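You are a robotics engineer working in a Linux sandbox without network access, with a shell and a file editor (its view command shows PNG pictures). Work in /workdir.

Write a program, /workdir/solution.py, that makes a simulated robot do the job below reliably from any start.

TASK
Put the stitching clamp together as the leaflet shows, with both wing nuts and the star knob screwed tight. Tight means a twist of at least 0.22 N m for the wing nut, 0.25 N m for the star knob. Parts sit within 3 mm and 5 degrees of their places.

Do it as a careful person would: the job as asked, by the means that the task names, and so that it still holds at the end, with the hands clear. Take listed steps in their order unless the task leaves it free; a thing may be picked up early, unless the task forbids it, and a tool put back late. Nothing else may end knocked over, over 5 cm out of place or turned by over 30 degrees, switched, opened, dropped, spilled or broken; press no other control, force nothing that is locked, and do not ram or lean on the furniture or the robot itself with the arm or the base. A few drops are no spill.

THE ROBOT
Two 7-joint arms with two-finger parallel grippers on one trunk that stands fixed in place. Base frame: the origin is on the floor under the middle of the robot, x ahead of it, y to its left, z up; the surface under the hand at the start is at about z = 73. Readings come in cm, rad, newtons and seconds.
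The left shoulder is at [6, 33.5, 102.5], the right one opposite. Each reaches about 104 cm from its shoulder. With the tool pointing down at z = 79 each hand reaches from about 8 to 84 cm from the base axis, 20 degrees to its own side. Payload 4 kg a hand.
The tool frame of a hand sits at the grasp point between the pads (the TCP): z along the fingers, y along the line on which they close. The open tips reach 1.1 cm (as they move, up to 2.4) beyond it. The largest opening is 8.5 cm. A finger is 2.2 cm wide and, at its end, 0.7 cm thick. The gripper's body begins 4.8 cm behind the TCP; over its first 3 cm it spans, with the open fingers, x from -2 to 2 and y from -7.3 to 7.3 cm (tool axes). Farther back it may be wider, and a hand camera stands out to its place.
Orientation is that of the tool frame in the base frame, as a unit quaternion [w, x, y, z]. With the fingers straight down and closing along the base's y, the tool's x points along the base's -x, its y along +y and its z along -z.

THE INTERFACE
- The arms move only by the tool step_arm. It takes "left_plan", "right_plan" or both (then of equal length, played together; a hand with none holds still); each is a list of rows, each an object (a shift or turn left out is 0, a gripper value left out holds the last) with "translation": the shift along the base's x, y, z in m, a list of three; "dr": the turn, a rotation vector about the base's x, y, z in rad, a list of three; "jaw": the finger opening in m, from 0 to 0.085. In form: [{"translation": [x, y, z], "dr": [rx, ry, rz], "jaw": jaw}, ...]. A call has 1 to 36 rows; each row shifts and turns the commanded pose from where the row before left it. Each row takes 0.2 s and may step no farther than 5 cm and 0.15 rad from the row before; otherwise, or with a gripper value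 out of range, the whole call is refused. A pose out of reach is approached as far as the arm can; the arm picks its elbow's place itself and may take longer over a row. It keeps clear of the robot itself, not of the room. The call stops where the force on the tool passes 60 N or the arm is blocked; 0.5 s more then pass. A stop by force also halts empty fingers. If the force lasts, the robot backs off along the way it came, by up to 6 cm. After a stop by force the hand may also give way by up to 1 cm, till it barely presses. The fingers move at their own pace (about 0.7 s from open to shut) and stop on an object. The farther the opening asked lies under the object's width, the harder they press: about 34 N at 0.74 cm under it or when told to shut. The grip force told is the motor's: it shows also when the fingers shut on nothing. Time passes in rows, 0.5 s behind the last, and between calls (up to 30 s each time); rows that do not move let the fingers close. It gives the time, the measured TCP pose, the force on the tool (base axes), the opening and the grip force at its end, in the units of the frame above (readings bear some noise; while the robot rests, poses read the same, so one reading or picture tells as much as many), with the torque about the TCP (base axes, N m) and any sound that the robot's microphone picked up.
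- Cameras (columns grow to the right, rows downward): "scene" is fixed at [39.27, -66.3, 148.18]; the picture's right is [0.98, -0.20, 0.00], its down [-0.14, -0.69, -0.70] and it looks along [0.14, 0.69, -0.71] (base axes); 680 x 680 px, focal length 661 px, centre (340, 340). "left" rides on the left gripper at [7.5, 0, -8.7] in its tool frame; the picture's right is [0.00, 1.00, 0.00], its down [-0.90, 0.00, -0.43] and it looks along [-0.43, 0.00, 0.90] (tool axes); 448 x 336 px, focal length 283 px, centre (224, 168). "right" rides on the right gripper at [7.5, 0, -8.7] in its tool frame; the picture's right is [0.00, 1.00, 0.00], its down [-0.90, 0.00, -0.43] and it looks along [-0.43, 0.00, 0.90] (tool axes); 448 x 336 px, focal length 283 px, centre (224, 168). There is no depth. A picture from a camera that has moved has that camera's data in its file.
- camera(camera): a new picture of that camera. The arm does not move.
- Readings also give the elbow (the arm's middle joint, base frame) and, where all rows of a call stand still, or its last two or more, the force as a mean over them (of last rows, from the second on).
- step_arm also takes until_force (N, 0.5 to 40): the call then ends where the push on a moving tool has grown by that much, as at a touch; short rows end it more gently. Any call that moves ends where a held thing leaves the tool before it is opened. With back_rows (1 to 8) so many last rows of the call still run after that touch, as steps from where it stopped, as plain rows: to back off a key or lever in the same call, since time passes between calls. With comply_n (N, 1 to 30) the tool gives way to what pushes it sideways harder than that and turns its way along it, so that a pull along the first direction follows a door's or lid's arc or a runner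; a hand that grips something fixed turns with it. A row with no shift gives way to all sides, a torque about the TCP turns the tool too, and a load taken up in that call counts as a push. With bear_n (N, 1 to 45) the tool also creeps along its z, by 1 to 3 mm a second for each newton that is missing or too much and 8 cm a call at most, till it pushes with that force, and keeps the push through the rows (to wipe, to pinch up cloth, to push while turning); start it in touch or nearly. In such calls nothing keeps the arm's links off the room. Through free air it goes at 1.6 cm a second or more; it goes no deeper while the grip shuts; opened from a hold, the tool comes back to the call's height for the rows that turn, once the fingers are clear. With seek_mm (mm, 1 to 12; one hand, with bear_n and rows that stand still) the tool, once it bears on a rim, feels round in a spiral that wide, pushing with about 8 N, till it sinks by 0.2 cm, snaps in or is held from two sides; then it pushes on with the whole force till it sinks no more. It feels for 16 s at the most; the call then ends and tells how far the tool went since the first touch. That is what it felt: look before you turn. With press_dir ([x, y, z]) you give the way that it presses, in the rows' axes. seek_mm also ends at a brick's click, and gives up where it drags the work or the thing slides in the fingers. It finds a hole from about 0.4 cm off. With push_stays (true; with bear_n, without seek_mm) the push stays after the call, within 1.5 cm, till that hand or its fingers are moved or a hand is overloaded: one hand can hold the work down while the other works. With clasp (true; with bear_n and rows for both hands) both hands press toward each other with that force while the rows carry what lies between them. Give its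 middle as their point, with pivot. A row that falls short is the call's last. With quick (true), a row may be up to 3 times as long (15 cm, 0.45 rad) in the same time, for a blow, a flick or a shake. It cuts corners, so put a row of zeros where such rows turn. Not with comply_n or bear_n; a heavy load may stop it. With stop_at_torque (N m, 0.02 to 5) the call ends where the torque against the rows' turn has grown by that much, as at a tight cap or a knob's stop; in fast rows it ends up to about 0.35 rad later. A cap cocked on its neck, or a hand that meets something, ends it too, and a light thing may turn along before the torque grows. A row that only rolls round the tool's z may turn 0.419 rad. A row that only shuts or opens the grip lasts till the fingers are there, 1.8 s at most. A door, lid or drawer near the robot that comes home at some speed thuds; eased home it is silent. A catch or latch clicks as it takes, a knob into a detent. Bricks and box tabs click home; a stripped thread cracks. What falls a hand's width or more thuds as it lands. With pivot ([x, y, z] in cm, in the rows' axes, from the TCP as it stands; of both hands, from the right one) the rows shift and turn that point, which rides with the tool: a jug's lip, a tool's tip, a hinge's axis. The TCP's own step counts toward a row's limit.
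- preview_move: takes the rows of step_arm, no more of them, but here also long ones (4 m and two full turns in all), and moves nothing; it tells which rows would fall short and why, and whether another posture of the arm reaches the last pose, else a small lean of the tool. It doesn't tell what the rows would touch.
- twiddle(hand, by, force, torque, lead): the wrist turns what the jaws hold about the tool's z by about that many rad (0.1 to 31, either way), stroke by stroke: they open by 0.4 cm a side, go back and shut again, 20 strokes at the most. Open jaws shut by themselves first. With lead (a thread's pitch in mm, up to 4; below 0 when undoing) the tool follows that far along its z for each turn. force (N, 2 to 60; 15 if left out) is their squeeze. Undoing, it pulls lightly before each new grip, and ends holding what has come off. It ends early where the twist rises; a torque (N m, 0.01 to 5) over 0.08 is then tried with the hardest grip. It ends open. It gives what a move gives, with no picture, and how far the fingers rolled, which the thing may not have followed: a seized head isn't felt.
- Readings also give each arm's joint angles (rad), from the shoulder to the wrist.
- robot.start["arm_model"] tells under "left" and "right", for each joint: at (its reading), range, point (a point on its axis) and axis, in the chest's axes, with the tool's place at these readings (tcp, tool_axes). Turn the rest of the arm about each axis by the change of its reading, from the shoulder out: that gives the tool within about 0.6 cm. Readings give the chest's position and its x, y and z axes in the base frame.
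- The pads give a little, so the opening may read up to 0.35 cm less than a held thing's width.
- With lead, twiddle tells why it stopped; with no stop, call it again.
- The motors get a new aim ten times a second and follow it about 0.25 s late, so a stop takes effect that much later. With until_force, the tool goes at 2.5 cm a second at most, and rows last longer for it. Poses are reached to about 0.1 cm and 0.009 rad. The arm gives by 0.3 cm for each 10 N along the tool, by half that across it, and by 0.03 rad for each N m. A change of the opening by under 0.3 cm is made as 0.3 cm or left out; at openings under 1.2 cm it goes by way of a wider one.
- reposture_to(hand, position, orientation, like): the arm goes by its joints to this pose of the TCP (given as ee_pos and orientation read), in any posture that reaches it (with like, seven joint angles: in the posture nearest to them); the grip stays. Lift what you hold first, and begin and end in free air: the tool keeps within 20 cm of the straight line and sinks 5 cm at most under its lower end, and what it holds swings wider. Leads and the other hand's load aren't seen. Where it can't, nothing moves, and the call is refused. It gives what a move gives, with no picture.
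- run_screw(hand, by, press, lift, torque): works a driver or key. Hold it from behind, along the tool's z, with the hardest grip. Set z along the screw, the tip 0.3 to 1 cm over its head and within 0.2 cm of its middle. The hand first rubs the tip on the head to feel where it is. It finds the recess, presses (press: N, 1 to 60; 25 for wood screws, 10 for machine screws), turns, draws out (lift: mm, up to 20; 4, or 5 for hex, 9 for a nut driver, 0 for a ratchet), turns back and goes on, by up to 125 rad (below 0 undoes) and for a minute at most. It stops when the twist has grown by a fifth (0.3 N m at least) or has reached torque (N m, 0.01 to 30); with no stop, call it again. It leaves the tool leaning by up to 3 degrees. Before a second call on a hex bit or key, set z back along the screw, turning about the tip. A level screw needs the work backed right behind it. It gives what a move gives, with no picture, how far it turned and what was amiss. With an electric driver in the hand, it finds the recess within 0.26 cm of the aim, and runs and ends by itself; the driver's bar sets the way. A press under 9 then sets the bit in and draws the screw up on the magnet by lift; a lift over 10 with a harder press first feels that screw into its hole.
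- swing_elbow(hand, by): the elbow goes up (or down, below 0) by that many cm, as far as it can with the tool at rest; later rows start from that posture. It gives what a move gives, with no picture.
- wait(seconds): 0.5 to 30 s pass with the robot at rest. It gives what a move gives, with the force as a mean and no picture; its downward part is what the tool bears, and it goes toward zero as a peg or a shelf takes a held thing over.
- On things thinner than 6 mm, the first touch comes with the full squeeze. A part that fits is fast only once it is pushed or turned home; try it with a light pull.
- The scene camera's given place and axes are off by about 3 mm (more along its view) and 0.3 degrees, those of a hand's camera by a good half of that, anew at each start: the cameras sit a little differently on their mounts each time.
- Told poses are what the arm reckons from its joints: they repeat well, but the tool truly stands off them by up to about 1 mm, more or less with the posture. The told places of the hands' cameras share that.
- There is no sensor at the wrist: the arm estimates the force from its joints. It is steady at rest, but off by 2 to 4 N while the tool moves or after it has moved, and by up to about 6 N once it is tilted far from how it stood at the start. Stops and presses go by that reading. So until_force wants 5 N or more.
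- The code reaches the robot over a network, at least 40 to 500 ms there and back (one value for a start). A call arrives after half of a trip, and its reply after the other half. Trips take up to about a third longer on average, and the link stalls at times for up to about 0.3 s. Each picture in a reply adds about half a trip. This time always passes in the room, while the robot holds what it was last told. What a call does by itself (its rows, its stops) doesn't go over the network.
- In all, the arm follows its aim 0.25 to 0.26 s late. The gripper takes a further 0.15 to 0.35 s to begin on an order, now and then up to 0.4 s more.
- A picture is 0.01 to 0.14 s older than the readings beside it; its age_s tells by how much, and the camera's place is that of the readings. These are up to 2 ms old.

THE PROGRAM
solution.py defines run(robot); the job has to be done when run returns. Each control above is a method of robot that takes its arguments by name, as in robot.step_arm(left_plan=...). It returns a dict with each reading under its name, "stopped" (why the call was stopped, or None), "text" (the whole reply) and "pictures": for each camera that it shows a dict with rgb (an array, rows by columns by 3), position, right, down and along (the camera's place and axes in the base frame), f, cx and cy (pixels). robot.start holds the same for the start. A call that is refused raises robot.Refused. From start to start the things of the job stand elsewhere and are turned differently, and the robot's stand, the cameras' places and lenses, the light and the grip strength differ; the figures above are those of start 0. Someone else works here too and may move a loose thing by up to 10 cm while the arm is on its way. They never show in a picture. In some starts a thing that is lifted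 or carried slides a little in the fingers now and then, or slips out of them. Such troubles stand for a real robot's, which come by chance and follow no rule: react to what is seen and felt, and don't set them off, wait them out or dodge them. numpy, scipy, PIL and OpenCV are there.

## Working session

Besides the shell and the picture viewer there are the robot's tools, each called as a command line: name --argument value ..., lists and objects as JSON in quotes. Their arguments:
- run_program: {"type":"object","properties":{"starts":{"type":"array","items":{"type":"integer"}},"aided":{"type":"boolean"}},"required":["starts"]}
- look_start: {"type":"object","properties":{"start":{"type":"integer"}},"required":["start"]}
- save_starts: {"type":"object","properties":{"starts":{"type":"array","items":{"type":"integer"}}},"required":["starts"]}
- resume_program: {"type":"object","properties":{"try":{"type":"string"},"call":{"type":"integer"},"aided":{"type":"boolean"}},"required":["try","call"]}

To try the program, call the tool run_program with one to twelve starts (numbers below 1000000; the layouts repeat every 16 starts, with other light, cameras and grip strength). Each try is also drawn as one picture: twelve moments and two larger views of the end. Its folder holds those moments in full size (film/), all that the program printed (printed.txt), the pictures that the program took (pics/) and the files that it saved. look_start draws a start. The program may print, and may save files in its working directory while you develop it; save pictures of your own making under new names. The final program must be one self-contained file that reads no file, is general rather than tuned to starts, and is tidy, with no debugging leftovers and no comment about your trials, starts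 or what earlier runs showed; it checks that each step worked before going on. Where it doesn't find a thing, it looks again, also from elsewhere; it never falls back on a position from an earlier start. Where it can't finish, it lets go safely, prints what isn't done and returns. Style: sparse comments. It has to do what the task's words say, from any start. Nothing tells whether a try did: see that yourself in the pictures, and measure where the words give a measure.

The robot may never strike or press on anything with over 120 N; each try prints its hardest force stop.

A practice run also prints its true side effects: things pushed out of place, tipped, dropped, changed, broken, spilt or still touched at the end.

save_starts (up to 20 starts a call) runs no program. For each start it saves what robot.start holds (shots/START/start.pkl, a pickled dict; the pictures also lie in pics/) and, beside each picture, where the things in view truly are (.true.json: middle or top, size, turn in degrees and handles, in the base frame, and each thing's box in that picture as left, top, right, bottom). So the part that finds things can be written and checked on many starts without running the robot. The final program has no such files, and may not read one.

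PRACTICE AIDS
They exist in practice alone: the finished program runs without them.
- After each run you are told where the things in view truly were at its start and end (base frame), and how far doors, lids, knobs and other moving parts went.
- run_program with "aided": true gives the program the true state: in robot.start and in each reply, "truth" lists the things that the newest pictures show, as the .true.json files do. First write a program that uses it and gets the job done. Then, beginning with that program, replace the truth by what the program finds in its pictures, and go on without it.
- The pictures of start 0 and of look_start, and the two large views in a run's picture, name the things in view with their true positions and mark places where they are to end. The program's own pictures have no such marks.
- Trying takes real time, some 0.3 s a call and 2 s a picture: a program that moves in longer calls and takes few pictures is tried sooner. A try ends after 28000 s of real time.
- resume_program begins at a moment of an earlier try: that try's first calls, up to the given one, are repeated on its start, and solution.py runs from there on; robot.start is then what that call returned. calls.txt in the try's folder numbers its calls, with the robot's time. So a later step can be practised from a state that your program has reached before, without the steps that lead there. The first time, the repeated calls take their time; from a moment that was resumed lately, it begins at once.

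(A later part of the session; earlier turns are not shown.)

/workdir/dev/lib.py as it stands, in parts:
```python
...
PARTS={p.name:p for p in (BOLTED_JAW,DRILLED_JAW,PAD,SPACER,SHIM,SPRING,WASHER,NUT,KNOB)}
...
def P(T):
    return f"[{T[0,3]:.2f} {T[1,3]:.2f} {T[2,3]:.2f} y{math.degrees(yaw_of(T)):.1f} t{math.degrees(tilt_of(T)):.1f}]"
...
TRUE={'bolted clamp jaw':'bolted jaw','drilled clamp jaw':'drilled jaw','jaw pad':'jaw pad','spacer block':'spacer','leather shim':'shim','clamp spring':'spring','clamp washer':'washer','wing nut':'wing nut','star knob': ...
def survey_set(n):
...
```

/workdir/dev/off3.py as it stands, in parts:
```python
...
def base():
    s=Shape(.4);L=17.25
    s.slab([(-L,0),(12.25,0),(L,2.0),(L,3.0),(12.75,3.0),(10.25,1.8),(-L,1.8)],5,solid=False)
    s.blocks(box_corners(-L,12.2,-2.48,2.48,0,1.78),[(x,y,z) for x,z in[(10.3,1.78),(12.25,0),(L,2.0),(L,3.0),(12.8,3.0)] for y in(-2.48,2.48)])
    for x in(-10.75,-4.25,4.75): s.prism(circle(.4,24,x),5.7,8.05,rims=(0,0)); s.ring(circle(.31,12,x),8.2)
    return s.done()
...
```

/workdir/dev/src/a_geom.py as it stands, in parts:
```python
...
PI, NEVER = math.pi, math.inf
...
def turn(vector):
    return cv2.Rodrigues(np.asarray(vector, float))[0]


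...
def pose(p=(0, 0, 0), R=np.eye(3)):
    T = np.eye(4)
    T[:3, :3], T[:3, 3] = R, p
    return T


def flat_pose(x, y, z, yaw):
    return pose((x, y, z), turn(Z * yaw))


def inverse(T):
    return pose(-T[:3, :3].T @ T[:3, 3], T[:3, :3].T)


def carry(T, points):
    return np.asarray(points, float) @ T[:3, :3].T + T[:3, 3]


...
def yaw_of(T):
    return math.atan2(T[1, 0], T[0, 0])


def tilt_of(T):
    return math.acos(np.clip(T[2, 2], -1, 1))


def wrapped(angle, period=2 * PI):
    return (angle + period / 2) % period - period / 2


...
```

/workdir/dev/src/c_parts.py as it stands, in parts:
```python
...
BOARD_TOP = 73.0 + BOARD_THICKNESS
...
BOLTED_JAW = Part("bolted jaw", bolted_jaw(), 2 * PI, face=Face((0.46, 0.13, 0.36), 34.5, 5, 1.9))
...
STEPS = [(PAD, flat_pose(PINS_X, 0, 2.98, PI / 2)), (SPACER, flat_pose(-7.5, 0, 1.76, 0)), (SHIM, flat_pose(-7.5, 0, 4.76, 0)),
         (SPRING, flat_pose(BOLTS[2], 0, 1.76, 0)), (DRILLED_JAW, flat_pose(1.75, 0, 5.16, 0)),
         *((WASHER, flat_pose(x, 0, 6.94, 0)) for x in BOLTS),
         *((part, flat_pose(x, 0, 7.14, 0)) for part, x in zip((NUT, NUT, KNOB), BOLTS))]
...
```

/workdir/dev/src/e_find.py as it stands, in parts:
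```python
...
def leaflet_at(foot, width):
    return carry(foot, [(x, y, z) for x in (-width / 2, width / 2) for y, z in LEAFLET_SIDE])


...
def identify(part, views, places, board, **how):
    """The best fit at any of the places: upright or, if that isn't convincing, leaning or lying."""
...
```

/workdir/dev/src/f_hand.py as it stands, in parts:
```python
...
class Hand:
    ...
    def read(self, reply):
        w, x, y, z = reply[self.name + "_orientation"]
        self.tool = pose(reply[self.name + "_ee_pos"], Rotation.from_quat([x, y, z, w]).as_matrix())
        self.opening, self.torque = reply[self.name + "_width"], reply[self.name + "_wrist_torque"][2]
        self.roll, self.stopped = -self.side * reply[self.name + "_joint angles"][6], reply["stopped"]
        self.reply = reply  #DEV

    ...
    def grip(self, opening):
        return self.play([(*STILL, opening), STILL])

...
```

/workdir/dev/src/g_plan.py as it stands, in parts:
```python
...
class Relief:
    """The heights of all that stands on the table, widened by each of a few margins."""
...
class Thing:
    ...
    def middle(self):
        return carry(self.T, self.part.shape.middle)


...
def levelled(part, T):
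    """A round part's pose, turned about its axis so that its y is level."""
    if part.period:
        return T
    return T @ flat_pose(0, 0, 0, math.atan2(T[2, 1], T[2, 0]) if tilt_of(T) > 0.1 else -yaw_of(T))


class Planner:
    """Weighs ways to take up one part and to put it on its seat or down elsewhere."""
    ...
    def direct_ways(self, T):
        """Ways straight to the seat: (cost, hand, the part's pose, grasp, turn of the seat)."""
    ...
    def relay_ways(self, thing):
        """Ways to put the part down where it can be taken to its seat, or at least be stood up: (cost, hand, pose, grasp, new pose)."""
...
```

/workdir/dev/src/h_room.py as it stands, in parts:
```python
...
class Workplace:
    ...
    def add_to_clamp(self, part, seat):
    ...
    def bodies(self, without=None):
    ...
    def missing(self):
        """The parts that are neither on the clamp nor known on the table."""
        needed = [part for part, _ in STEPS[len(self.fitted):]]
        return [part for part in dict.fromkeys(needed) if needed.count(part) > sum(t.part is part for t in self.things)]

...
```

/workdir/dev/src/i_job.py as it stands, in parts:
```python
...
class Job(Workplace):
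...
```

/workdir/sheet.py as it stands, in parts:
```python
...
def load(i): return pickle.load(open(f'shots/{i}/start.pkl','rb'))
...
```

View /workdir/start0/pics/000_scene.png

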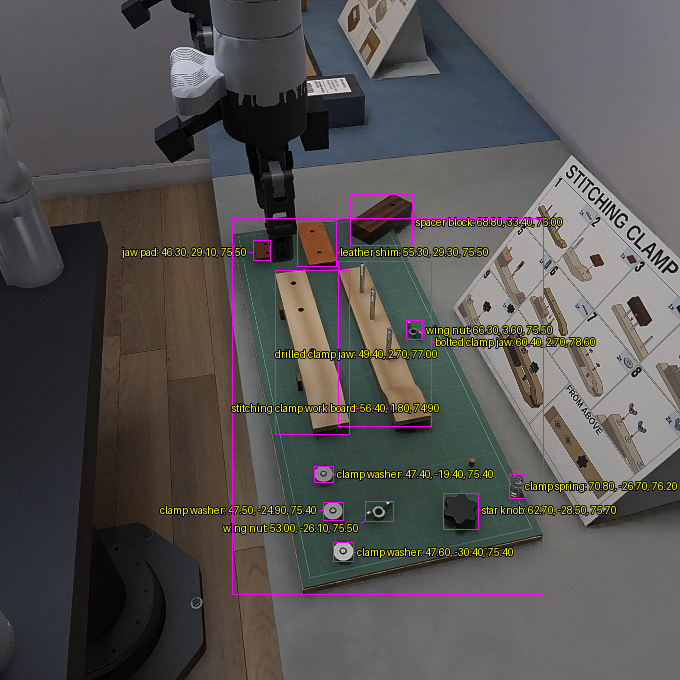

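```bash
cd /workdir/dev; export OMP_NUM_THREADS=1 OPENBLAS_NUM_THREADS=1
cat > off13.py <<'E'
exec(open('lib.py').read())
import time
class Fake:
    class Refused(Exception): pass
    def __init__(s,start): s.start=start
def truth_pose(part,t,rng):
    yaw,tilt=math.radians(t['yaw']),math.radians(t['tilt'])
    a=rng.uniform(0,2*PI) if not part.face else 0
    R=turn(Z*yaw)@turn(tilt*np.array([math.cos(a),math.sin(a),0]))
    mid=part.shape.middle.copy()
    if part is BOLTED_JAW: mid[:2]=0
    T=pose(np.array(t['centre'])-R@mid,R)
    T[2,3]=t['foot_top_z'][0]-(part.shape.hull@R[2]).min()
    return levelled(part,T)
def world(n,rng):
    meta=pickle.load(open(glob.glob(f'/workdir/runs/0[01][09]_start{n}')[0]+'/meta.pkl','rb'))
    things={}
    for t in meta['things']: things.setdefault(TRUE[t['name']],[]).append(t)
    job=Job(Fake(meta['start']))
    b=things['board'][0]; job.board=flat_pose(*b['centre'][:2],BOARD_TOP,math.radians(wrapped(b['yaw']+90,180)-90))
    l=things['leaflet'][0]; job.leaflet=leaflet_at(flat_pose(*l['centre'][:2],73,math.radians(l['yaw']))@pose((0,-9.65,0)),45)
    job.base=truth_pose(BOLTED_JAW,things['bolted jaw'][0],rng)
    for k,ts in things.items():
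        if k in PARTS and k!='bolted jaw':
            for t in ts: job.things.append(Thing(PARTS[k],truth_pose(PARTS[k],t,rng)))
    return job
if __name__=='__main__':
  rng=np.random.default_rng(0)
  for n in map(int,sys.argv[1:]):
    job=world(n,rng); print('== layout',n%16,'base',P(job.base),'missing',[p.name for p in job.missing()])
    for part,seat in STEPS:
        c=[t for t in job.things if t.part is part]
        if not c: print('  none',part.name); job.add_to_clamp(part,seat); continue
        thing=c[0]
        for k in range(4):
            t0=time.time()
            pl=Planner(job.hands,part,Relief(job.bodies(thing)),job.base@seat)
            ways=pl.direct_ways(thing.T)
            if ways:
                w=ways[0]; print(f'  {part.name:12}',P(thing.T),f'direct {w[0]:.1f} {w[1].name} pitch {w[3].pitch} yaw{w[3].grip.yaw:.1f} al{w[3].grip.along} op{w[3].opening} n={len(ways)} {time.time()-t0:.1f}s'); break
            ways=pl.relay_ways(thing)
            if not ways: print(f'  {part.name:12}',P(thing.T),'NO WAY'); break
            w=ways[0]; print(f'  {part.name:12}',P(thing.T),f'RELAY {w[0]:.1f} {w[1].name} pitch {w[3].pitch} yaw{w[3].grip.yaw:.1f} al{w[3].grip.along} op{w[3].opening} ->',P(w[4]),f'{time.time()-t0:.1f}s')
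            thing.T=levelled(part,flat_pose(*w[4][:3,3],yaw_of(w[4])) if tilt_of(w[4])<0.52 else w[4]); thing.relays+=1
            if tilt_of(thing.T)<0.01: thing.T[2,3]=BOARD_TOP-part.shape.hull[:,2].min()
        job.things.remove(thing); job.add_to_clamp(part,seat)
E
python3 off13.py 16 17 18 19 20 21 22 23 > /tmp/a.txt 2>&1 & python3 off13.py 24 25 26 27 28 29 30 31 > /tmp/b.txt 2>&1; wait; cat /tmp/a.txt /tmp/b.txt
```

```text
== layout 0 base [60.40 2.70 74.50 y-89.0 t0.0] missing []
  jaw pad      [46.30 29.10 75.30 y-89.0 t0.0] direct 1.7 left pitch 0.25 yaw0.0 al0 op6.3 n=50 0.2s
  spacer       [68.80 33.40 74.50 y36.0 t0.0] direct 1.7 left pitch 0.0 yaw0.0 al0 op7.0 n=60 0.2s
  shim         [55.30 29.30 75.30 y-89.0 t0.0] direct 1.5 left pitch 0.0 yaw0.0 al0 op7.0 n=98 0.3s
  spring       [70.80 -26.70 74.45 y-0.0 t0.0] direct 1.8 right pitch 0.0 yaw0.0 al0 op3.4 n=124 0.5s
  drilled jaw  [49.40 2.70 76.82 y-89.0 t0.0] direct 1.3 left pitch 0.0 yaw0.0 al-1 op7.0 n=42 0.1s
  washer       [47.40 -19.40 75.30 y-0.0 t0.0] direct 2.1 left pitch 0.0 yaw0.0 al0 op4.3 n=200 0.6s
  washer       [47.50 -24.90 75.30 y-0.0 t0.0] direct 2.2 right pitch 0.25 yaw0.0 al0 op4.3 n=182 0.5s
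  washer       [47.60 -30.40 75.30 y-0.0 t0.0] direct 1.8 right pitch 0.0 yaw0.0 al0 op4.3 n=168 0.5s
  wing nut     [66.30 3.60 74.50 y-67.0 t0.0] NO WAY
  wing nut     [53.00 -26.10 74.50 y17.0 t0.0] direct 3.0 right pitch 0.0 yaw0.0 al0 op3.5 n=12 0.3s
  star knob    [62.70 -28.50 74.50 y-55.0 t0.0] direct 1.8 right pitch 0.0 yaw0.0 al0 op6.0 n=22 0.4s
== layout 1 base [51.90 4.80 74.50 y-91.0 t0.0] missing []
  jaw pad      [38.70 31.80 75.30 y-91.0 t0.0] direct 1.1 left pitch 0.0 yaw0.0 al0 op6.3 n=46 0.2s
  spacer       [56.70 31.50 74.50 y-89.0 t0.0] direct 1.5 left pitch 0.0 yaw0.0 al0 op7.0 n=88 0.3s
  shim         [47.70 31.70 75.30 y-91.0 t0.0] direct 1.3 left pitch 0.0 yaw0.0 al0 op7.0 n=92 0.3s
  spring       [35.50 -2.30 74.45 y0.0 t0.0] direct 2.1 right pitch 0.0 yaw0.0 al0 op3.4 n=82 0.5s
  drilled jaw  [40.90 5.20 76.82 y-91.0 t0.0] direct 1.2 left pitch 0.0 yaw0.0 al-1 op7.0 n=50 0.1s
  washer       [38.10 -16.70 75.30 y-0.0 t0.0] direct 1.9 left pitch 0.0 yaw0.0 al0 op4.3 n=212 0.6s
  washer       [38.00 -22.20 75.30 y-0.0 t0.0] direct 1.7 right pitch 0.0 yaw0.0 al0 op4.3 n=198 0.6s
  washer       [37.90 -27.70 75.30 y-0.0 t0.0] direct 1.6 right pitch 0.0 yaw0.0 al0 op4.3 n=184 0.6s
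  wing nut     [43.20 -25.00 74.50 y-136.0 t0.0] direct 2.9 right pitch 0.0 yaw0.0 al0 op3.5 n=28 0.5s
  wing nut     [47.20 1.90 74.50 y88.0 t0.0] RELAY 7.5 left pitch 0.25 yaw1.6 al0 op5.7 -> [42.50 22.75 74.50 y90.0 t0.0] 2.4s
  wing nut     [42.50 22.75 74.50 y90.0 t0.0] direct 1.3 left pitch 0.0 yaw0.0 al0 op3.5 n=28 0.4s
  star knob    [53.59 -34.26 72.77 y170.6 t46.0] NO WAY
== layout 2 base [46.50 0.40 74.50 y-90.0 t0.0] missing []
  jaw pad      [33.00 27.10 75.30 y-90.0 t0.0] direct 1.0 left pitch 0.0 yaw0.0 al0 op6.3 n=54 0.2s
  spacer       [55.10 31.30 74.50 y157.0 t0.0] direct 1.4 left pitch 0.0 yaw0.0 al0 op7.0 n=46 0.2s
  shim         [42.00 27.10 75.30 y-90.0 t0.0] direct 1.2 left pitch 0.0 yaw0.0 al0 op7.0 n=108 0.3s
  spring       [47.70 -22.80 74.45 y0.0 t0.0] direct 1.4 right pitch 0.0 yaw0.0 al0 op3.4 n=212 0.7s
  drilled jaw  [35.50 0.60 76.82 y-90.0 t0.0] direct 1.1 left pitch 0.0 yaw0.0 al-1 op7.0 n=48 0.1s
  washer       [33.00 -21.40 75.30 y0.0 t0.0] direct 1.6 right pitch 0.0 yaw0.0 al0 op4.3 n=180 0.6s
  washer       [33.00 -26.90 75.30 y0.0 t0.0] direct 1.5 right pitch 0.0 yaw0.0 al0 op4.3 n=164 0.6s
  washer       [33.00 -32.40 75.30 y0.0 t0.0] direct 1.5 right pitch 0.0 yaw0.0 al0 op4.3 n=130 0.5s
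  wing nut     [40.90 -28.20 74.50 y-97.0 t0.0] direct 2.0 right pitch 0.0 yaw0.0 al0 op3.5 n=28 0.5s
  wing nut     [29.90 -36.80 73.00 y169.0 t0.0] RELAY 8.4 right pitch -0.5 yaw1.6 al0 op5.7 -> [37.00 18.00 74.50 y120.0 t0.0] 2.3s
  wing nut     [37.00 18.00 74.50 y120.0 t0.0] direct 1.5 left pitch 0.0 yaw0.0 al0 op3.5 n=30 0.4s
  star knob    [55.60 -24.80 74.50 y30.0 t0.0] direct 1.6 right pitch 0.0 yaw0.0 al0 op6.0 n=20 0.5s
== layout 3 base [53.60 4.70 74.50 y91.0 t0.0] missing []
  jaw pad      [41.50 34.10 75.30 y-90.0 t0.0] direct 1.0 left pitch 0.0 yaw0.0 al0 op6.3 n=48 0.2s
  spacer       [68.00 40.09 73.69 y-105.0 t16.0] RELAY 5.3 left pitch 0.0 yaw0.0 al0 op7.0 -> [59.50 27.50 74.50 y90.0 t0.0] 1.9s
  spacer       [59.50 27.50 74.50 y90.0 t0.0] direct 1.6 left pitch 0.0 yaw0.0 al0 op7.0 n=86 0.3s
  shim         [50.50 34.10 75.30 y-90.0 t0.0] direct 1.4 left pitch 0.0 yaw0.0 al0 op7.0 n=94 0.3s
  spring       [54.90 -25.40 74.45 y0.0 t0.0] direct 1.6 right pitch 0.0 yaw0.0 al0 op3.4 n=190 0.6s
  drilled jaw  [44.10 7.60 76.82 y-90.0 t0.0] direct 1.5 left pitch 0.0 yaw0.0 al-1 op7.0 n=44 0.1s
  washer       [41.70 -14.40 75.30 y0.0 t0.0] direct 1.7 right pitch 0.0 yaw0.0 al0 op4.3 n=224 0.7s
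  washer       [41.70 -19.90 75.30 y0.0 t0.0] direct 1.7 right pitch 0.0 yaw0.0 al0 op4.3 n=216 0.7s
  washer       [41.70 -25.40 75.30 y0.0 t0.0] direct 1.7 right pitch 0.0 yaw0.0 al0 op4.3 n=202 0.6s
  wing nut     [66.00 -19.00 74.50 y10.0 t0.0] direct 2.4 right pitch 0.0 yaw0.0 al0 op3.5 n=12 0.3s
  wing nut     [64.40 2.60 74.50 y-169.0 t0.0] direct 2.5 left pitch 0.0 yaw0.0 al0 op3.5 n=26 0.4s
  star knob    [48.90 -25.30 74.50 y-37.0 t0.0] direct 1.6 right pitch 0.0 yaw0.0 al0 op6.0 n=20 0.4s
== layout 4 base [51.40 6.30 74.50 y-91.0 t0.0] missing []
  jaw pad      [38.30 33.30 75.30 y-91.0 t0.0] direct 1.1 left pitch 0.0 yaw0.0 al0 op6.3 n=44 0.2s
  spacer       [59.90 34.20 74.50 y-76.0 t0.0] direct 1.5 left pitch 0.0 yaw0.0 al0 op7.0 n=80 0.3s
  shim         [47.30 33.10 75.30 y-91.0 t0.0] direct 1.3 left pitch 0.0 yaw0.0 al0 op7.0 n=90 0.2s
  spring       [33.40 -22.80 74.45 y0.0 t0.0] direct 1.6 right pitch 0.0 yaw0.0 al0 op3.4 n=194 0.6s
  drilled jaw  [40.40 6.70 76.82 y-91.0 t0.0] direct 1.1 left pitch 0.0 yaw0.0 al-1 op7.0 n=48 0.1s
  washer       [37.50 -15.20 75.30 y-0.0 t0.0] direct 1.9 left pitch 0.0 yaw0.0 al0 op4.3 n=214 0.6s
  washer       [37.40 -20.70 75.30 y-0.0 t0.0] direct 1.7 right pitch 0.0 yaw0.0 al0 op4.3 n=208 0.6s
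  washer       [37.30 -26.20 75.30 y-0.0 t0.0] direct 1.6 right pitch 0.0 yaw0.0 al0 op4.3 n=182 0.6s
  wing nut     [43.10 -25.50 74.50 y-18.0 t0.0] direct 3.2 right pitch 0.0 yaw0.0 al0 op3.5 n=28 0.4s
  wing nut     [32.30 -8.30 74.50 y-146.0 t0.0] direct 1.5 left pitch 0.0 yaw0.0 al0 op3.5 n=26 0.4s
  star knob    [59.30 -5.70 74.50 y109.0 t0.0] direct 1.6 left pitch 0.0 yaw0.0 al0 op6.0 n=15 0.5s
== layout 5 base [51.50 -4.80 74.50 y-89.0 t0.0] missing []
  jaw pad      [37.50 21.70 75.30 y-89.0 t0.0] direct 1.3 right pitch 0.0 yaw0.0 al0 op6.3 n=60 0.2s
  spacer       [57.40 24.60 74.50 y-6.0 t0.0] direct 1.5 left pitch 0.0 yaw0.0 al0 op7.0 n=48 0.2s
  shim         [46.50 21.90 75.30 y-89.0 t0.0] direct 1.3 left pitch 0.0 yaw0.0 al0 op7.0 n=102 0.3s
  spring       [60.90 -9.70 74.45 y-0.0 t0.0] direct 2.2 right pitch 0.0 yaw0.0 al0 op3.4 n=156 0.6s
  drilled jaw  [40.50 -4.70 76.82 y-89.0 t0.0] direct 1.2 right pitch 0.0 yaw0.0 al-1 op7.0 n=46 0.1s
  washer       [38.50 -26.80 75.30 y-0.0 t0.0] direct 1.7 right pitch 0.0 yaw0.0 al0 op4.3 n=178 0.6s
  washer       [38.60 -32.30 75.30 y-0.0 t0.0] direct 1.6 right pitch 0.0 yaw0.0 al0 op4.3 n=148 0.6s
  washer       [38.70 -37.80 75.30 y-0.0 t0.0] direct 1.6 right pitch 0.0 yaw0.0 al0 op4.3 n=140 0.5s
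  wing nut     [31.49 -5.92 72.69 y-154.4 t31.0] NO WAY
  wing nut     [61.20 -21.70 74.50 y-116.0 t0.0] direct 4.5 right pitch 0.0 yaw0.0 al0 op2.5 n=12 0.3s
  star knob    [47.40 -32.30 74.50 y102.0 t0.0] direct 1.6 right pitch 0.0 yaw0.0 al0 op6.0 n=20 0.4s
== layout 6 base [46.50 10.30 74.50 y-90.0 t0.0] missing []
  jaw pad      [33.00 37.10 75.30 y-90.0 t0.0] direct 1.1 left pitch 0.0 yaw0.0 al0 op6.3 n=38 0.1s
  spacer       [59.09 39.52 73.86 y88.0 t20.0] RELAY 3.8 left pitch 0.0 yaw0.0 al0 op7.0 -> [43.00 -13.75 74.50 y180.0 t0.0] 1.8s
  spacer       [43.00 -13.75 74.50 y180.0 t0.0] direct 1.5 right pitch 0.0 yaw0.0 al0 op7.0 n=104 0.3s
  shim         [42.00 37.10 75.30 y-90.0 t0.0] direct 1.1 left pitch 0.0 yaw0.0 al0 op7.0 n=92 0.2s
  spring       [37.70 -22.50 74.45 y-0.0 t0.0] direct 1.3 right pitch 0.0 yaw0.0 al0 op3.4 n=214 0.6s
  drilled jaw  [35.50 10.60 76.82 y-90.0 t0.0] direct 1.0 left pitch 0.0 yaw0.0 al-1 op7.0 n=42 0.1s
  washer       [33.00 -11.40 75.30 y0.0 t0.0] direct 1.7 left pitch 0.0 yaw0.0 al0 op4.3 n=212 0.6s
  washer       [33.00 -16.90 75.30 y0.0 t0.0] direct 1.7 right pitch 0.0 yaw0.0 al0 op4.3 n=200 0.6s
  washer       [33.00 -22.40 75.30 y0.0 t0.0] direct 1.6 right pitch 0.0 yaw0.0 al0 op4.3 n=182 0.6s
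  wing nut     [24.34 4.92 75.00 y91.7 t120.0] RELAY 25.6 right pitch -2.5 yaw0.0 al0 op2.5 -> [39.68 -20.50 77.00 y-60.0 t120.0] 1.0s
  wing nut     [39.68 -20.50 77.00 y-60.0 t120.0] RELAY 9.8 right pitch 1.25 yaw0.0 al0 op3.5 -> [36.88 27.79 74.69 y60.0 t14.3] 4.2s
  wing nut     [36.88 27.79 74.50 y60.0 t0.0] direct 2.2 left pitch 0.0 yaw0.0 al0 op3.5 n=26 0.4s
  wing nut     [39.30 -26.30 73.00 y-4.0 t0.0] RELAY 7.5 right pitch 0.25 yaw1.6 al0 op5.7 -> [39.25 -19.75 74.50 y-60.0 t0.0] 2.2s
  wing nut     [39.25 -19.75 74.50 y-60.0 t0.0] direct 1.6 left pitch 0.0 yaw0.0 al0 op3.5 n=26 0.5s
  star knob    [48.70 -21.20 74.50 y-134.0 t0.0] direct 1.6 right pitch 0.0 yaw0.0 al0 op6.0 n=42 0.5s
== layout 7 base [50.70 4.60 74.50 y-89.0 t0.0] missing []
  jaw pad      [36.80 31.10 75.30 y-89.0 t0.0] direct 1.1 left pitch 0.0 yaw0.0 al0 op6.3 n=44 0.2s
  spacer       [58.90 38.20 74.50 y-109.0 t0.0] direct 1.5 left pitch 0.0 yaw0.0 al0 op7.0 n=84 0.2s
  shim         [45.80 31.30 75.30 y-89.0 t0.0] direct 1.2 left pitch 0.0 yaw0.0 al0 op7.0 n=86 0.2s
  spring       [51.10 -28.70 74.45 y0.0 t0.0] direct 1.5 right pitch 0.0 yaw0.0 al0 op3.4 n=188 0.6s
  drilled jaw  [39.70 4.70 76.82 y-89.0 t0.0] direct 1.1 left pitch 0.0 yaw0.0 al-1 op7.0 n=48 0.1s
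  washer       [37.60 -17.40 75.30 y-0.0 t0.0] direct 1.7 right pitch 0.0 yaw0.0 al0 op4.3 n=212 0.6s
  washer       [37.70 -22.90 75.30 y-0.0 t0.0] direct 1.7 right pitch 0.0 yaw0.0 al0 op4.3 n=200 0.6s
  washer       [37.80 -28.40 75.30 y-0.0 t0.0] direct 1.6 right pitch 0.0 yaw0.0 al0 op4.3 n=184 0.6s
  wing nut     [53.00 -20.20 74.50 y42.0 t0.0] direct 2.5 right pitch 0.0 yaw0.0 al0 op3.5 n=12 0.3s
  wing nut     [58.40 -4.90 74.50 y-28.0 t0.0] direct 3.2 left pitch 0.0 yaw0.5 al0 op3.5 n=12 0.3s
  star knob    [57.90 -13.70 74.50 y26.0 t0.0] direct 1.7 right pitch 0.0 yaw0.0 al0 op6.0 n=28 0.5s
== layout 8 base [45.30 -0.40 74.50 y92.0 t0.0] missing []
  jaw pad      [26.90 26.10 75.30 y-90.0 t0.0] direct 1.5 right pitch 0.0 yaw0.0 al0 op6.3 n=40 0.2s
  spacer       [47.80 32.00 74.50 y-42.0 t0.0] direct 1.4 left pitch 0.0 yaw0.0 al0 op7.0 n=56 0.2s
  shim         [35.90 26.00 75.30 y-90.0 t0.0] direct 1.2 left pitch 0.0 yaw0.0 al0 op7.0 n=102 0.3s
  spring       [22.40 -23.20 74.45 y-0.0 t0.0] direct 2.3 left pitch 0.0 yaw0.0 al0 op3.4 n=124 0.5s
  drilled jaw  [29.20 -0.40 76.82 y-90.0 t0.0] direct 1.4 right pitch 0.0 yaw0.0 al-1 op7.0 n=36 0.1s
  washer       [26.50 -22.40 75.30 y0.0 t0.0] direct 1.9 right pitch -0.25 yaw0.0 al0 op4.3 n=144 0.5s
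  washer       [26.40 -27.90 75.30 y0.0 t0.0] direct 1.9 right pitch -0.25 yaw0.0 al0 op4.3 n=122 0.5s
  washer       [26.40 -33.40 75.30 y0.0 t0.0] direct 2.0 right pitch -0.25 yaw0.0 al0 op4.3 n=116 0.5s
  wing nut     [49.40 -20.80 74.50 y-37.0 t0.0] direct 3.0 right pitch 0.0 yaw0.0 al0 op3.5 n=12 0.3s
  wing nut     [35.90 -17.70 74.50 y-8.0 t0.0] direct 2.2 left pitch 0.0 yaw0.0 al0 op3.5 n=28 0.4s
  star knob    [47.10 -27.00 74.50 y-29.0 t0.0] direct 1.8 right pitch 0.0 yaw0.0 al0 op6.0 n=20 0.5s
== layout 9 base [44.30 -8.60 74.50 y85.0 t0.0] missing []
  jaw pad      [28.00 17.10 75.30 y-90.0 t0.0] direct 0.9 left pitch 0.0 yaw0.0 al0 op6.3 n=50 0.2s
  spacer       [49.80 23.40 74.50 y14.0 t0.0] direct 1.5 left pitch 0.0 yaw0.0 al0 op7.0 n=74 0.3s
  shim         [37.00 17.10 75.30 y-90.0 t0.0] direct 1.3 left pitch 0.0 yaw0.0 al0 op7.0 n=114 0.3s
  spring       [50.40 -42.60 74.45 y0.0 t0.0] direct 2.0 right pitch 0.0 yaw0.0 al0 op3.4 n=104 0.5s
  drilled jaw  [30.50 -9.40 76.82 y-90.0 t0.0] direct 1.3 right pitch 0.0 yaw0.0 al-1 op7.0 n=34 0.1s
  washer       [28.00 -31.40 75.30 y0.0 t0.0] direct 1.9 right pitch -0.25 yaw0.0 al0 op4.3 n=114 0.4s
  washer       [28.00 -36.90 75.30 y0.0 t0.0] direct 1.9 right pitch -0.25 yaw0.0 al0 op4.3 n=59 0.4s
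  washer       [28.00 -42.40 75.30 y0.0 t0.0] direct 1.9 right pitch -0.25 yaw0.0 al0 op4.3 n=73 0.4s
  wing nut     [32.50 -34.80 74.50 y-175.0 t0.0] direct 3.5 right pitch 0.0 yaw0.0 al0 op3.5 n=12 0.3s
  wing nut     [44.90 -29.50 74.50 y176.0 t0.0] direct 3.8 right pitch 0.0 yaw-0.5 al0 op3.5 n=9 0.3s
  star knob    [34.20 -40.40 74.50 y-29.0 t0.0] direct 1.3 right pitch 0.0 yaw0.0 al0 op6.0 n=20 0.4s
== layout 10 base [61.40 0.70 74.50 y-89.0 t0.0] missing []
  jaw pad      [47.50 27.30 75.30 y-89.0 t0.0] direct 1.9 right pitch 0.25 yaw0.0 al0 op6.3 n=54 0.2s
  spacer       [72.79 33.48 73.56 y-34.0 t13.0] RELAY 5.7 left pitch 0.75 yaw0.0 al0 op7.0 -> [66.25 23.50 74.50 y0.0 t0.0] 1.5s
  spacer       [66.25 23.50 74.50 y0.0 t0.0] direct 2.0 left pitch 0.0 yaw0.0 al0 op7.0 n=44 0.2s
  shim         [56.50 27.40 75.30 y-89.0 t0.0] direct 1.5 left pitch 0.0 yaw0.0 al0 op7.0 n=96 0.3s
  spring       [40.70 -11.03 73.47 y65.0 t90.0] NO WAY
  drilled jaw  [50.40 0.80 76.82 y-89.0 t0.0] direct 1.4 left pitch 0.0 yaw0.0 al-1 op7.0 n=42 0.1s
  washer       [48.30 -21.20 75.30 y-0.0 t0.0] direct 2.3 right pitch 0.25 yaw0.0 al0 op4.3 n=200 0.6s
  washer       [48.40 -26.70 75.30 y-0.0 t0.0] direct 2.2 right pitch 0.25 yaw0.0 al0 op4.3 n=180 0.6s
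  washer       [48.40 -32.20 75.30 y-0.0 t0.0] direct 1.8 right pitch 0.0 yaw0.0 al0 op4.3 n=170 0.5s
  wing nut     [70.60 -5.10 74.50 y65.0 t0.0] RELAY 9.0 right pitch 0.0 yaw-0.5 al0 op3.5 -> [49.00 2.50 74.50 y-60.0 t0.0] 1.2s
  wing nut     [49.00 2.50 74.50 y-60.0 t0.0] direct 2.3 left pitch 0.0 yaw0.0 al0 op3.5 n=12 0.4s
  wing nut     [44.40 -36.20 73.00 y169.0 t0.0] direct 5.8 right pitch 0.0 yaw1.6 al0 op5.7 n=4 0.1s
  star knob    [62.00 -33.20 74.50 y-87.0 t0.0] direct 1.8 right pitch 0.0 yaw0.0 al0 op6.0 n=20 0.4s
== layout 11 base [46.50 -9.00 74.50 y-89.0 t0.0] missing []
  jaw pad      [32.60 17.50 75.30 y-89.0 t0.0] direct 1.2 right pitch 0.0 yaw0.0 al0 op6.3 n=64 0.2s
  spacer       [53.60 25.00 74.50 y35.0 t0.0] direct 1.5 left pitch 0.0 yaw0.0 al0 op7.0 n=92 0.3s
  shim         [41.60 17.60 75.30 y-89.0 t0.0] direct 1.3 left pitch 0.0 yaw0.0 al0 op7.0 n=110 0.3s
  spring       [46.60 -30.40 74.45 y-0.0 t0.0] direct 1.6 right pitch 0.0 yaw0.0 al0 op3.4 n=156 0.5s
  drilled jaw  [35.50 -9.00 76.82 y-89.0 t0.0] direct 1.0 right pitch 0.0 yaw0.0 al-1 op7.0 n=40 0.1s
  washer       [33.40 -31.00 75.30 y-0.0 t0.0] direct 1.7 right pitch 0.0 yaw0.0 al0 op4.3 n=140 0.5s
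  washer       [33.50 -36.50 75.30 y-0.0 t0.0] direct 1.5 right pitch 0.0 yaw0.0 al0 op4.3 n=118 0.5s
  washer       [33.60 -42.00 75.30 y-0.0 t0.0] direct 1.4 right pitch 0.0 yaw0.0 al0 op4.3 n=108 0.4s
  wing nut     [26.10 -35.00 73.00 y-93.0 t0.0] direct 6.6 left pitch 0.0 yaw1.6 al0 op5.7 n=4 0.1s
  wing nut     [56.10 -11.70 74.50 y30.0 t0.0] direct 3.5 left pitch 0.0 yaw0.0 al0 op3.5 n=12 0.3s
  star knob    [56.00 -17.70 74.50 y-94.0 t0.0] direct 2.7 right pitch 0.0 yaw0.0 al0 op6.0 n=20 0.4s
== layout 12 base [64.30 -10.30 74.50 y94.0 t0.0] missing []
  jaw pad      [43.00 22.10 75.30 y-90.0 t0.0] direct 1.2 left pitch 0.0 yaw0.0 al0 op6.3 n=62 0.2s
  spacer       [66.30 26.20 74.50 y139.0 t0.0] direct 3.3 left pitch 0.5 yaw0.0 al0 op7.0 n=20 0.2s
  shim         [52.00 22.10 75.30 y-90.0 t0.0] direct 2.2 right pitch 0.25 yaw0.0 al0 op7.0 n=88 0.3s
  spring       [39.80 -15.40 74.45 y0.0 t0.0] direct 1.8 right pitch 0.0 yaw0.0 al0 op3.4 n=176 0.5s
  drilled jaw  [45.50 -4.40 76.82 y-90.0 t0.0] direct 1.3 right pitch 0.0 yaw0.0 al-1 op7.0 n=32 0.1s
  washer       [43.00 -26.40 75.30 y0.0 t0.0] direct 1.7 right pitch 0.0 yaw0.0 al0 op4.3 n=154 0.5s
  washer       [43.00 -31.90 75.30 y0.0 t0.0] direct 1.7 right pitch 0.0 yaw0.0 al0 op4.3 n=158 0.5s
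  washer       [43.00 -37.40 75.30 y0.0 t0.0] direct 1.8 right pitch 0.0 yaw0.0 al0 op4.3 n=140 0.4s
  wing nut     [54.50 -24.70 74.50 y17.0 t0.0] direct 2.5 right pitch 0.0 yaw0.0 al0 op3.5 n=12 0.3s
  wing nut     [56.80 -41.20 73.00 y163.0 t0.0] NO WAY
  star knob    [35.13 -27.64 72.08 y-100.1 t47.0] NO WAY
== layout 13 base [50.80 10.30 74.50 y-93.0 t0.0] missing []
  jaw pad      [38.50 37.60 75.30 y-93.0 t0.0] direct 1.0 left pitch 0.0 yaw0.0 al0 op6.3 n=34 0.1s
  spacer       [61.90 42.70 74.50 y-100.0 t0.0] direct 1.5 left pitch 0.0 yaw0.0 al0 op7.0 n=74 0.2s
  shim         [47.50 37.20 75.30 y-93.0 t0.0] direct 1.2 left pitch 0.0 yaw0.0 al0 op7.0 n=88 0.2s
  spring       [44.10 -7.50 74.45 y-0.0 t0.0] direct 2.2 right pitch 0.0 yaw0.0 al0 op3.4 n=232 0.7s
  drilled jaw  [39.80 11.00 76.82 y-93.0 t0.0] direct 1.1 left pitch 0.0 yaw0.0 al-1 op7.0 n=44 0.1s
  washer       [36.30 -10.90 75.30 y-0.0 t0.0] direct 1.8 left pitch 0.0 yaw0.0 al0 op4.3 n=204 0.6s
  washer       [36.10 -16.40 75.30 y-0.0 t0.0] direct 1.7 right pitch 0.0 yaw0.0 al0 op4.3 n=218 0.6s
  washer       [35.80 -21.90 75.30 y-0.0 t0.0] direct 1.6 right pitch 0.0 yaw0.0 al0 op4.3 n=204 0.8s
  wing nut     [59.80 -13.10 74.50 y9.0 t0.0] direct 4.1 left pitch 0.0 yaw0.0 al0 op3.5 n=12 0.3s
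  wing nut     [31.90 -4.60 74.50 y83.0 t0.0] direct 2.1 left pitch 0.0 yaw0.0 al0 op3.5 n=28 0.5s
  star knob    [62.33 -26.12 72.75 y104.0 t63.0] RELAY 6.7 right pitch 0.75 yaw0.5 al0 op6.3 -> [41.50 12.75 74.50 y-0.0 t0.0] 3.4s
  star knob    [41.50 12.75 74.50 y0.0 t0.0] direct 1.1 left pitch 0.0 yaw0.0 al0 op6.0 n=42 0.6s
== layout 14 base [51.00 2.70 74.50 y-89.0 t0.0] missing []
  jaw pad      [37.20 29.30 75.30 y-89.0 t0.0] direct 1.1 left pitch 0.0 yaw0.0 al0 op6.3 n=50 0.2s
  spacer       [60.20 33.10 74.50 y-135.0 t0.0] direct 1.5 left pitch 0.0 yaw0.0 al0 op7.0 n=74 0.3s
  shim         [46.20 29.40 75.30 y-89.0 t0.0] direct 1.3 left pitch 0.0 yaw0.0 al0 op7.0 n=90 0.3s
  spring       [51.50 -29.20 74.45 y0.0 t0.0] direct 1.8 right pitch 0.0 yaw0.0 al0 op3.4 n=184 0.6s
  drilled jaw  [40.00 2.80 76.82 y-89.0 t0.0] direct 1.2 left pitch 0.0 yaw0.0 al-1 op7.0 n=46 0.1s
  washer       [37.80 -19.20 75.30 y-0.0 t0.0] direct 1.7 right pitch 0.0 yaw0.0 al0 op4.3 n=204 0.6s
  washer       [37.80 -24.70 75.30 y-0.0 t0.0] direct 1.7 right pitch 0.0 yaw0.0 al0 op4.3 n=188 0.6s
  washer       [37.90 -30.20 75.30 y-0.0 t0.0] direct 1.6 right pitch 0.0 yaw0.0 al0 op4.3 n=154 0.6s
  wing nut     [58.70 -2.20 74.50 y110.0 t0.0] direct 4.4 left pitch 0.0 yaw1.6 al0 op5.7 n=6 0.3s
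  wing nut     [49.40 -19.80 74.50 y-115.0 t0.0] direct 2.6 right pitch 0.0 yaw0.0 al0 op3.5 n=22 0.3s
  star knob    [61.90 -32.50 74.50 y-168.0 t0.0] direct 1.7 right pitch 0.0 yaw0.0 al0 op6.0 n=20 0.4s
== layout 15 base [64.70 0.20 74.50 y90.0 t0.0] missing []
  jaw pad      [41.50 26.40 75.30 y-88.0 t0.0] direct 1.5 left pitch 0.25 yaw0.0 al0 op6.3 n=44 0.2s
  spacer       [54.60 8.20 74.50 y90.0 t0.0] direct 2.1 right pitch 0.0 yaw0.0 al0 op7.0 n=116 0.3s
  shim         [50.50 26.70 75.30 y-88.0 t0.0] direct 2.4 left pitch -0.25 yaw0.0 al0 op7.0 n=116 0.3s
  spring       [60.40 -26.40 74.45 y-0.0 t0.0] direct 2.1 right pitch 0.25 yaw0.0 al0 op3.4 n=174 0.5s
  drilled jaw  [44.70 0.00 76.82 y-88.0 t0.0] direct 1.9 left pitch 0.0 yaw0.0 al-1 op7.0 n=24 0.1s
  washer       [42.80 -22.00 75.30 y-0.0 t0.0] direct 1.8 right pitch 0.0 yaw0.0 al0 op4.3 n=196 0.6s
  washer       [43.00 -27.50 75.30 y-0.0 t0.0] direct 1.8 right pitch 0.0 yaw0.0 al0 op4.3 n=172 0.5s
  washer       [43.10 -33.00 75.30 y-0.0 t0.0] direct 2.2 right pitch 0.25 yaw0.0 al0 op4.3 n=138 0.5s
  wing nut     [56.90 -10.10 74.50 y164.0 t0.0] direct 2.6 right pitch 0.0 yaw0.0 al0 op3.5 n=6 0.3s
  wing nut     [48.40 -32.80 74.50 y145.0 t0.0] direct 2.0 right pitch 0.0 yaw0.0 al0 op3.5 n=14 0.3s
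  star knob    [60.60 -32.80 74.50 y-47.0 t0.0] RELAY 2.8 right pitch 0.75 yaw0.0 al0 op6.0 -> [49.00 1.75 74.50 y-0.0 t0.0] 2.3s
  star knob    [49.00 1.75 74.50 y0.0 t0.0] direct 1.5 left pitch 0.0 yaw0.0 al0 op6.0 n=20 0.6s
```

```bash
cd /workdir/dev; export OMP_NUM_THREADS=1 OPENBLAS_NUM_THREADS=1
cat > off14.py <<'E'
exec(open('off13.py').read().split("if __name__")[0])
out={}
rng=np.random.default_rng(0)
for n in range(16,32):
    V,tags,things,meta=survey_set(n)
    job=world(n,rng)
    for k,ts in things.items():
        if k in PARTS and k!='bolted jaw':
            for i,t in enumerate(ts):
                if t['tilt']>3 or t['foot_top_z'][0]<74.4:
                    part=PARTS[k]
                    s=identify(part,V,[flat_pose(*t['centre'],math.radians(t['yaw']))],job.board,span=1.0)
                    b=carry(inverse(job.board),t['centre'])
                    print(n%16,k,t['centre'],t['yaw'],t['tilt'],t['foot_top_z'],'board',b.round(1),'->',P(s.T),round(s.share,2),'axis in board',(job.board[:3,:3].T@s.T[:3,2]).round(2),(job.board[:3,:3].T@s.T[:3,0]).round(2))
                    out[n,k,i]=s.T
pickle.dump(out,open('odd_poses.pkl','wb'))
E
python3 off14.py
```

```text
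1 star knob [53.6, -33.4, 74.4] 167.0 46 [72.2, 76.7] board [37.4  6.4 -0.1] -> [53.81 -32.49 73.61 y38.1 t46.2] 0.78 axis in board [ 0.7  -0.15  0.69] [-0.49  0.6   0.63]
2 wing nut [29.9, -36.8, 74.0] 169.0 0 [73.0, 75.0] board [ 36.4 -12.6  -0.5] -> [29.89 -36.84 72.83 y-10.9 t0.5] 0.75 axis in board [0.   0.01 1.  ] [ 0.19  0.98 -0.01]
3 spacer [67.6, 40.2, 75.6] -105.0 16 [73.0, 78.2] board [-33.6  16.5   1.1] -> [67.23 40.25 73.99 y-105.3 t15.7] 0.89 axis in board [-0.    0.27  0.96] [ 0.96 -0.26  0.08]
5 wing nut [31.3, -6.4, 74.2] -150.0 31 [72.3, 76.2] board [  0.5 -16.2  -0.3] -> [31.81 -6.22 73.30 y29.5 t31.3] 0.72 axis in board [ 0.08 -0.51  0.85] [-0.42  0.76  0.5 ]
6 spacer [59.6, 39.5, 75.3] 88.0 20 [73.0, 77.7] board [-29.9  17.1   0.8] -> [59.11 39.41 73.80 y87.3 t19.4] 0.87 axis in board [-0.    0.33  0.94] [-1.    0.05 -0.02]
6 wing nut [24.6, 4.1, 73.6] -64.0 120 [72.5, 74.8] board [  5.5 -17.9  -0.9] -> [25.53 4.48 74.19 y115.6 t119.6] 0.61 axis in board [ 0.37 -0.78 -0.49] [-0.9  -0.43  0.  ]
6 wing nut [39.3, -26.3, 74.0] -4.0 0 [73.0, 75.0] board [35.9 -3.2 -0.5] -> [39.28 -26.29 72.84 y-3.9 t1.2] 0.73 axis in board [-0.01  0.01  1.  ] [ 0.07  1.   -0.01]
10 spacer [72.6, 33.2, 75.9] -34.0 13 [73.0, 78.8] board [-33.   15.8   1.4] -> [72.22 33.26 74.25 y-33.8 t12.7] 0.81 axis in board [0.01 0.22 0.98] [ 0.56  0.81 -0.19]
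10 spring [40.6, -12.7, 73.7] 94.0 90 [72.8, 74.5] board [ 12.3 -17.   -0.8] -> [42.58 -12.54 73.58 y-84.8 t89.5] 0.67 axis in board [ 0.04 -1.    0.01] [0.28 0.02 0.96]
10 wing nut [44.4, -36.2, 74.0] 169.0 0 [73.0, 75.0] board [ 35.9 -13.6  -0.5] -> [44.42 -36.15 73.00 y169.5 t0.0] 0.78 axis in board [-0. -0.  1.] [-0.2  -0.98 -0.  ]
11 wing nut [26.1, -35.0, 74.0] -93.0 0 [73.0, 75.0] board [ 24.9 -16.9  -0.5] -> [26.12 -35.00 72.99 y87.1 t0.0] 0.79 axis in board [ 0. -0.  1.] [-1.    0.07  0.  ]
12 wing nut [56.8, -41.2, 74.0] 163.0 0 [73.0, 75.0] board [35.8  4.3 -0.5] -> [56.77 -41.10 73.00 y163.3 t0.0] 0.68 axis in board [-0.  0.  1.] [-0.29 -0.96  0.  ]
12 star knob [36.0, -27.7, 74.5] -103.0 47 [71.5, 77.5] board [ 22.3 -16.5   0. ] -> [36.66 -27.10 73.53 y-3.7 t45.7] 0.7 axis in board [ 0.44 -0.56  0.7 ] [0.05 0.79 0.61]
13 star knob [61.4, -25.6, 74.8] 125.0 63 [71.6, 78.0] board [34.5 16.4  0.3] -> [60.25 -25.46 74.22 y-55.0 t62.6] 0.77 axis in board [-0.    0.89  0.46] [ 0.51  0.4  -0.76]
```

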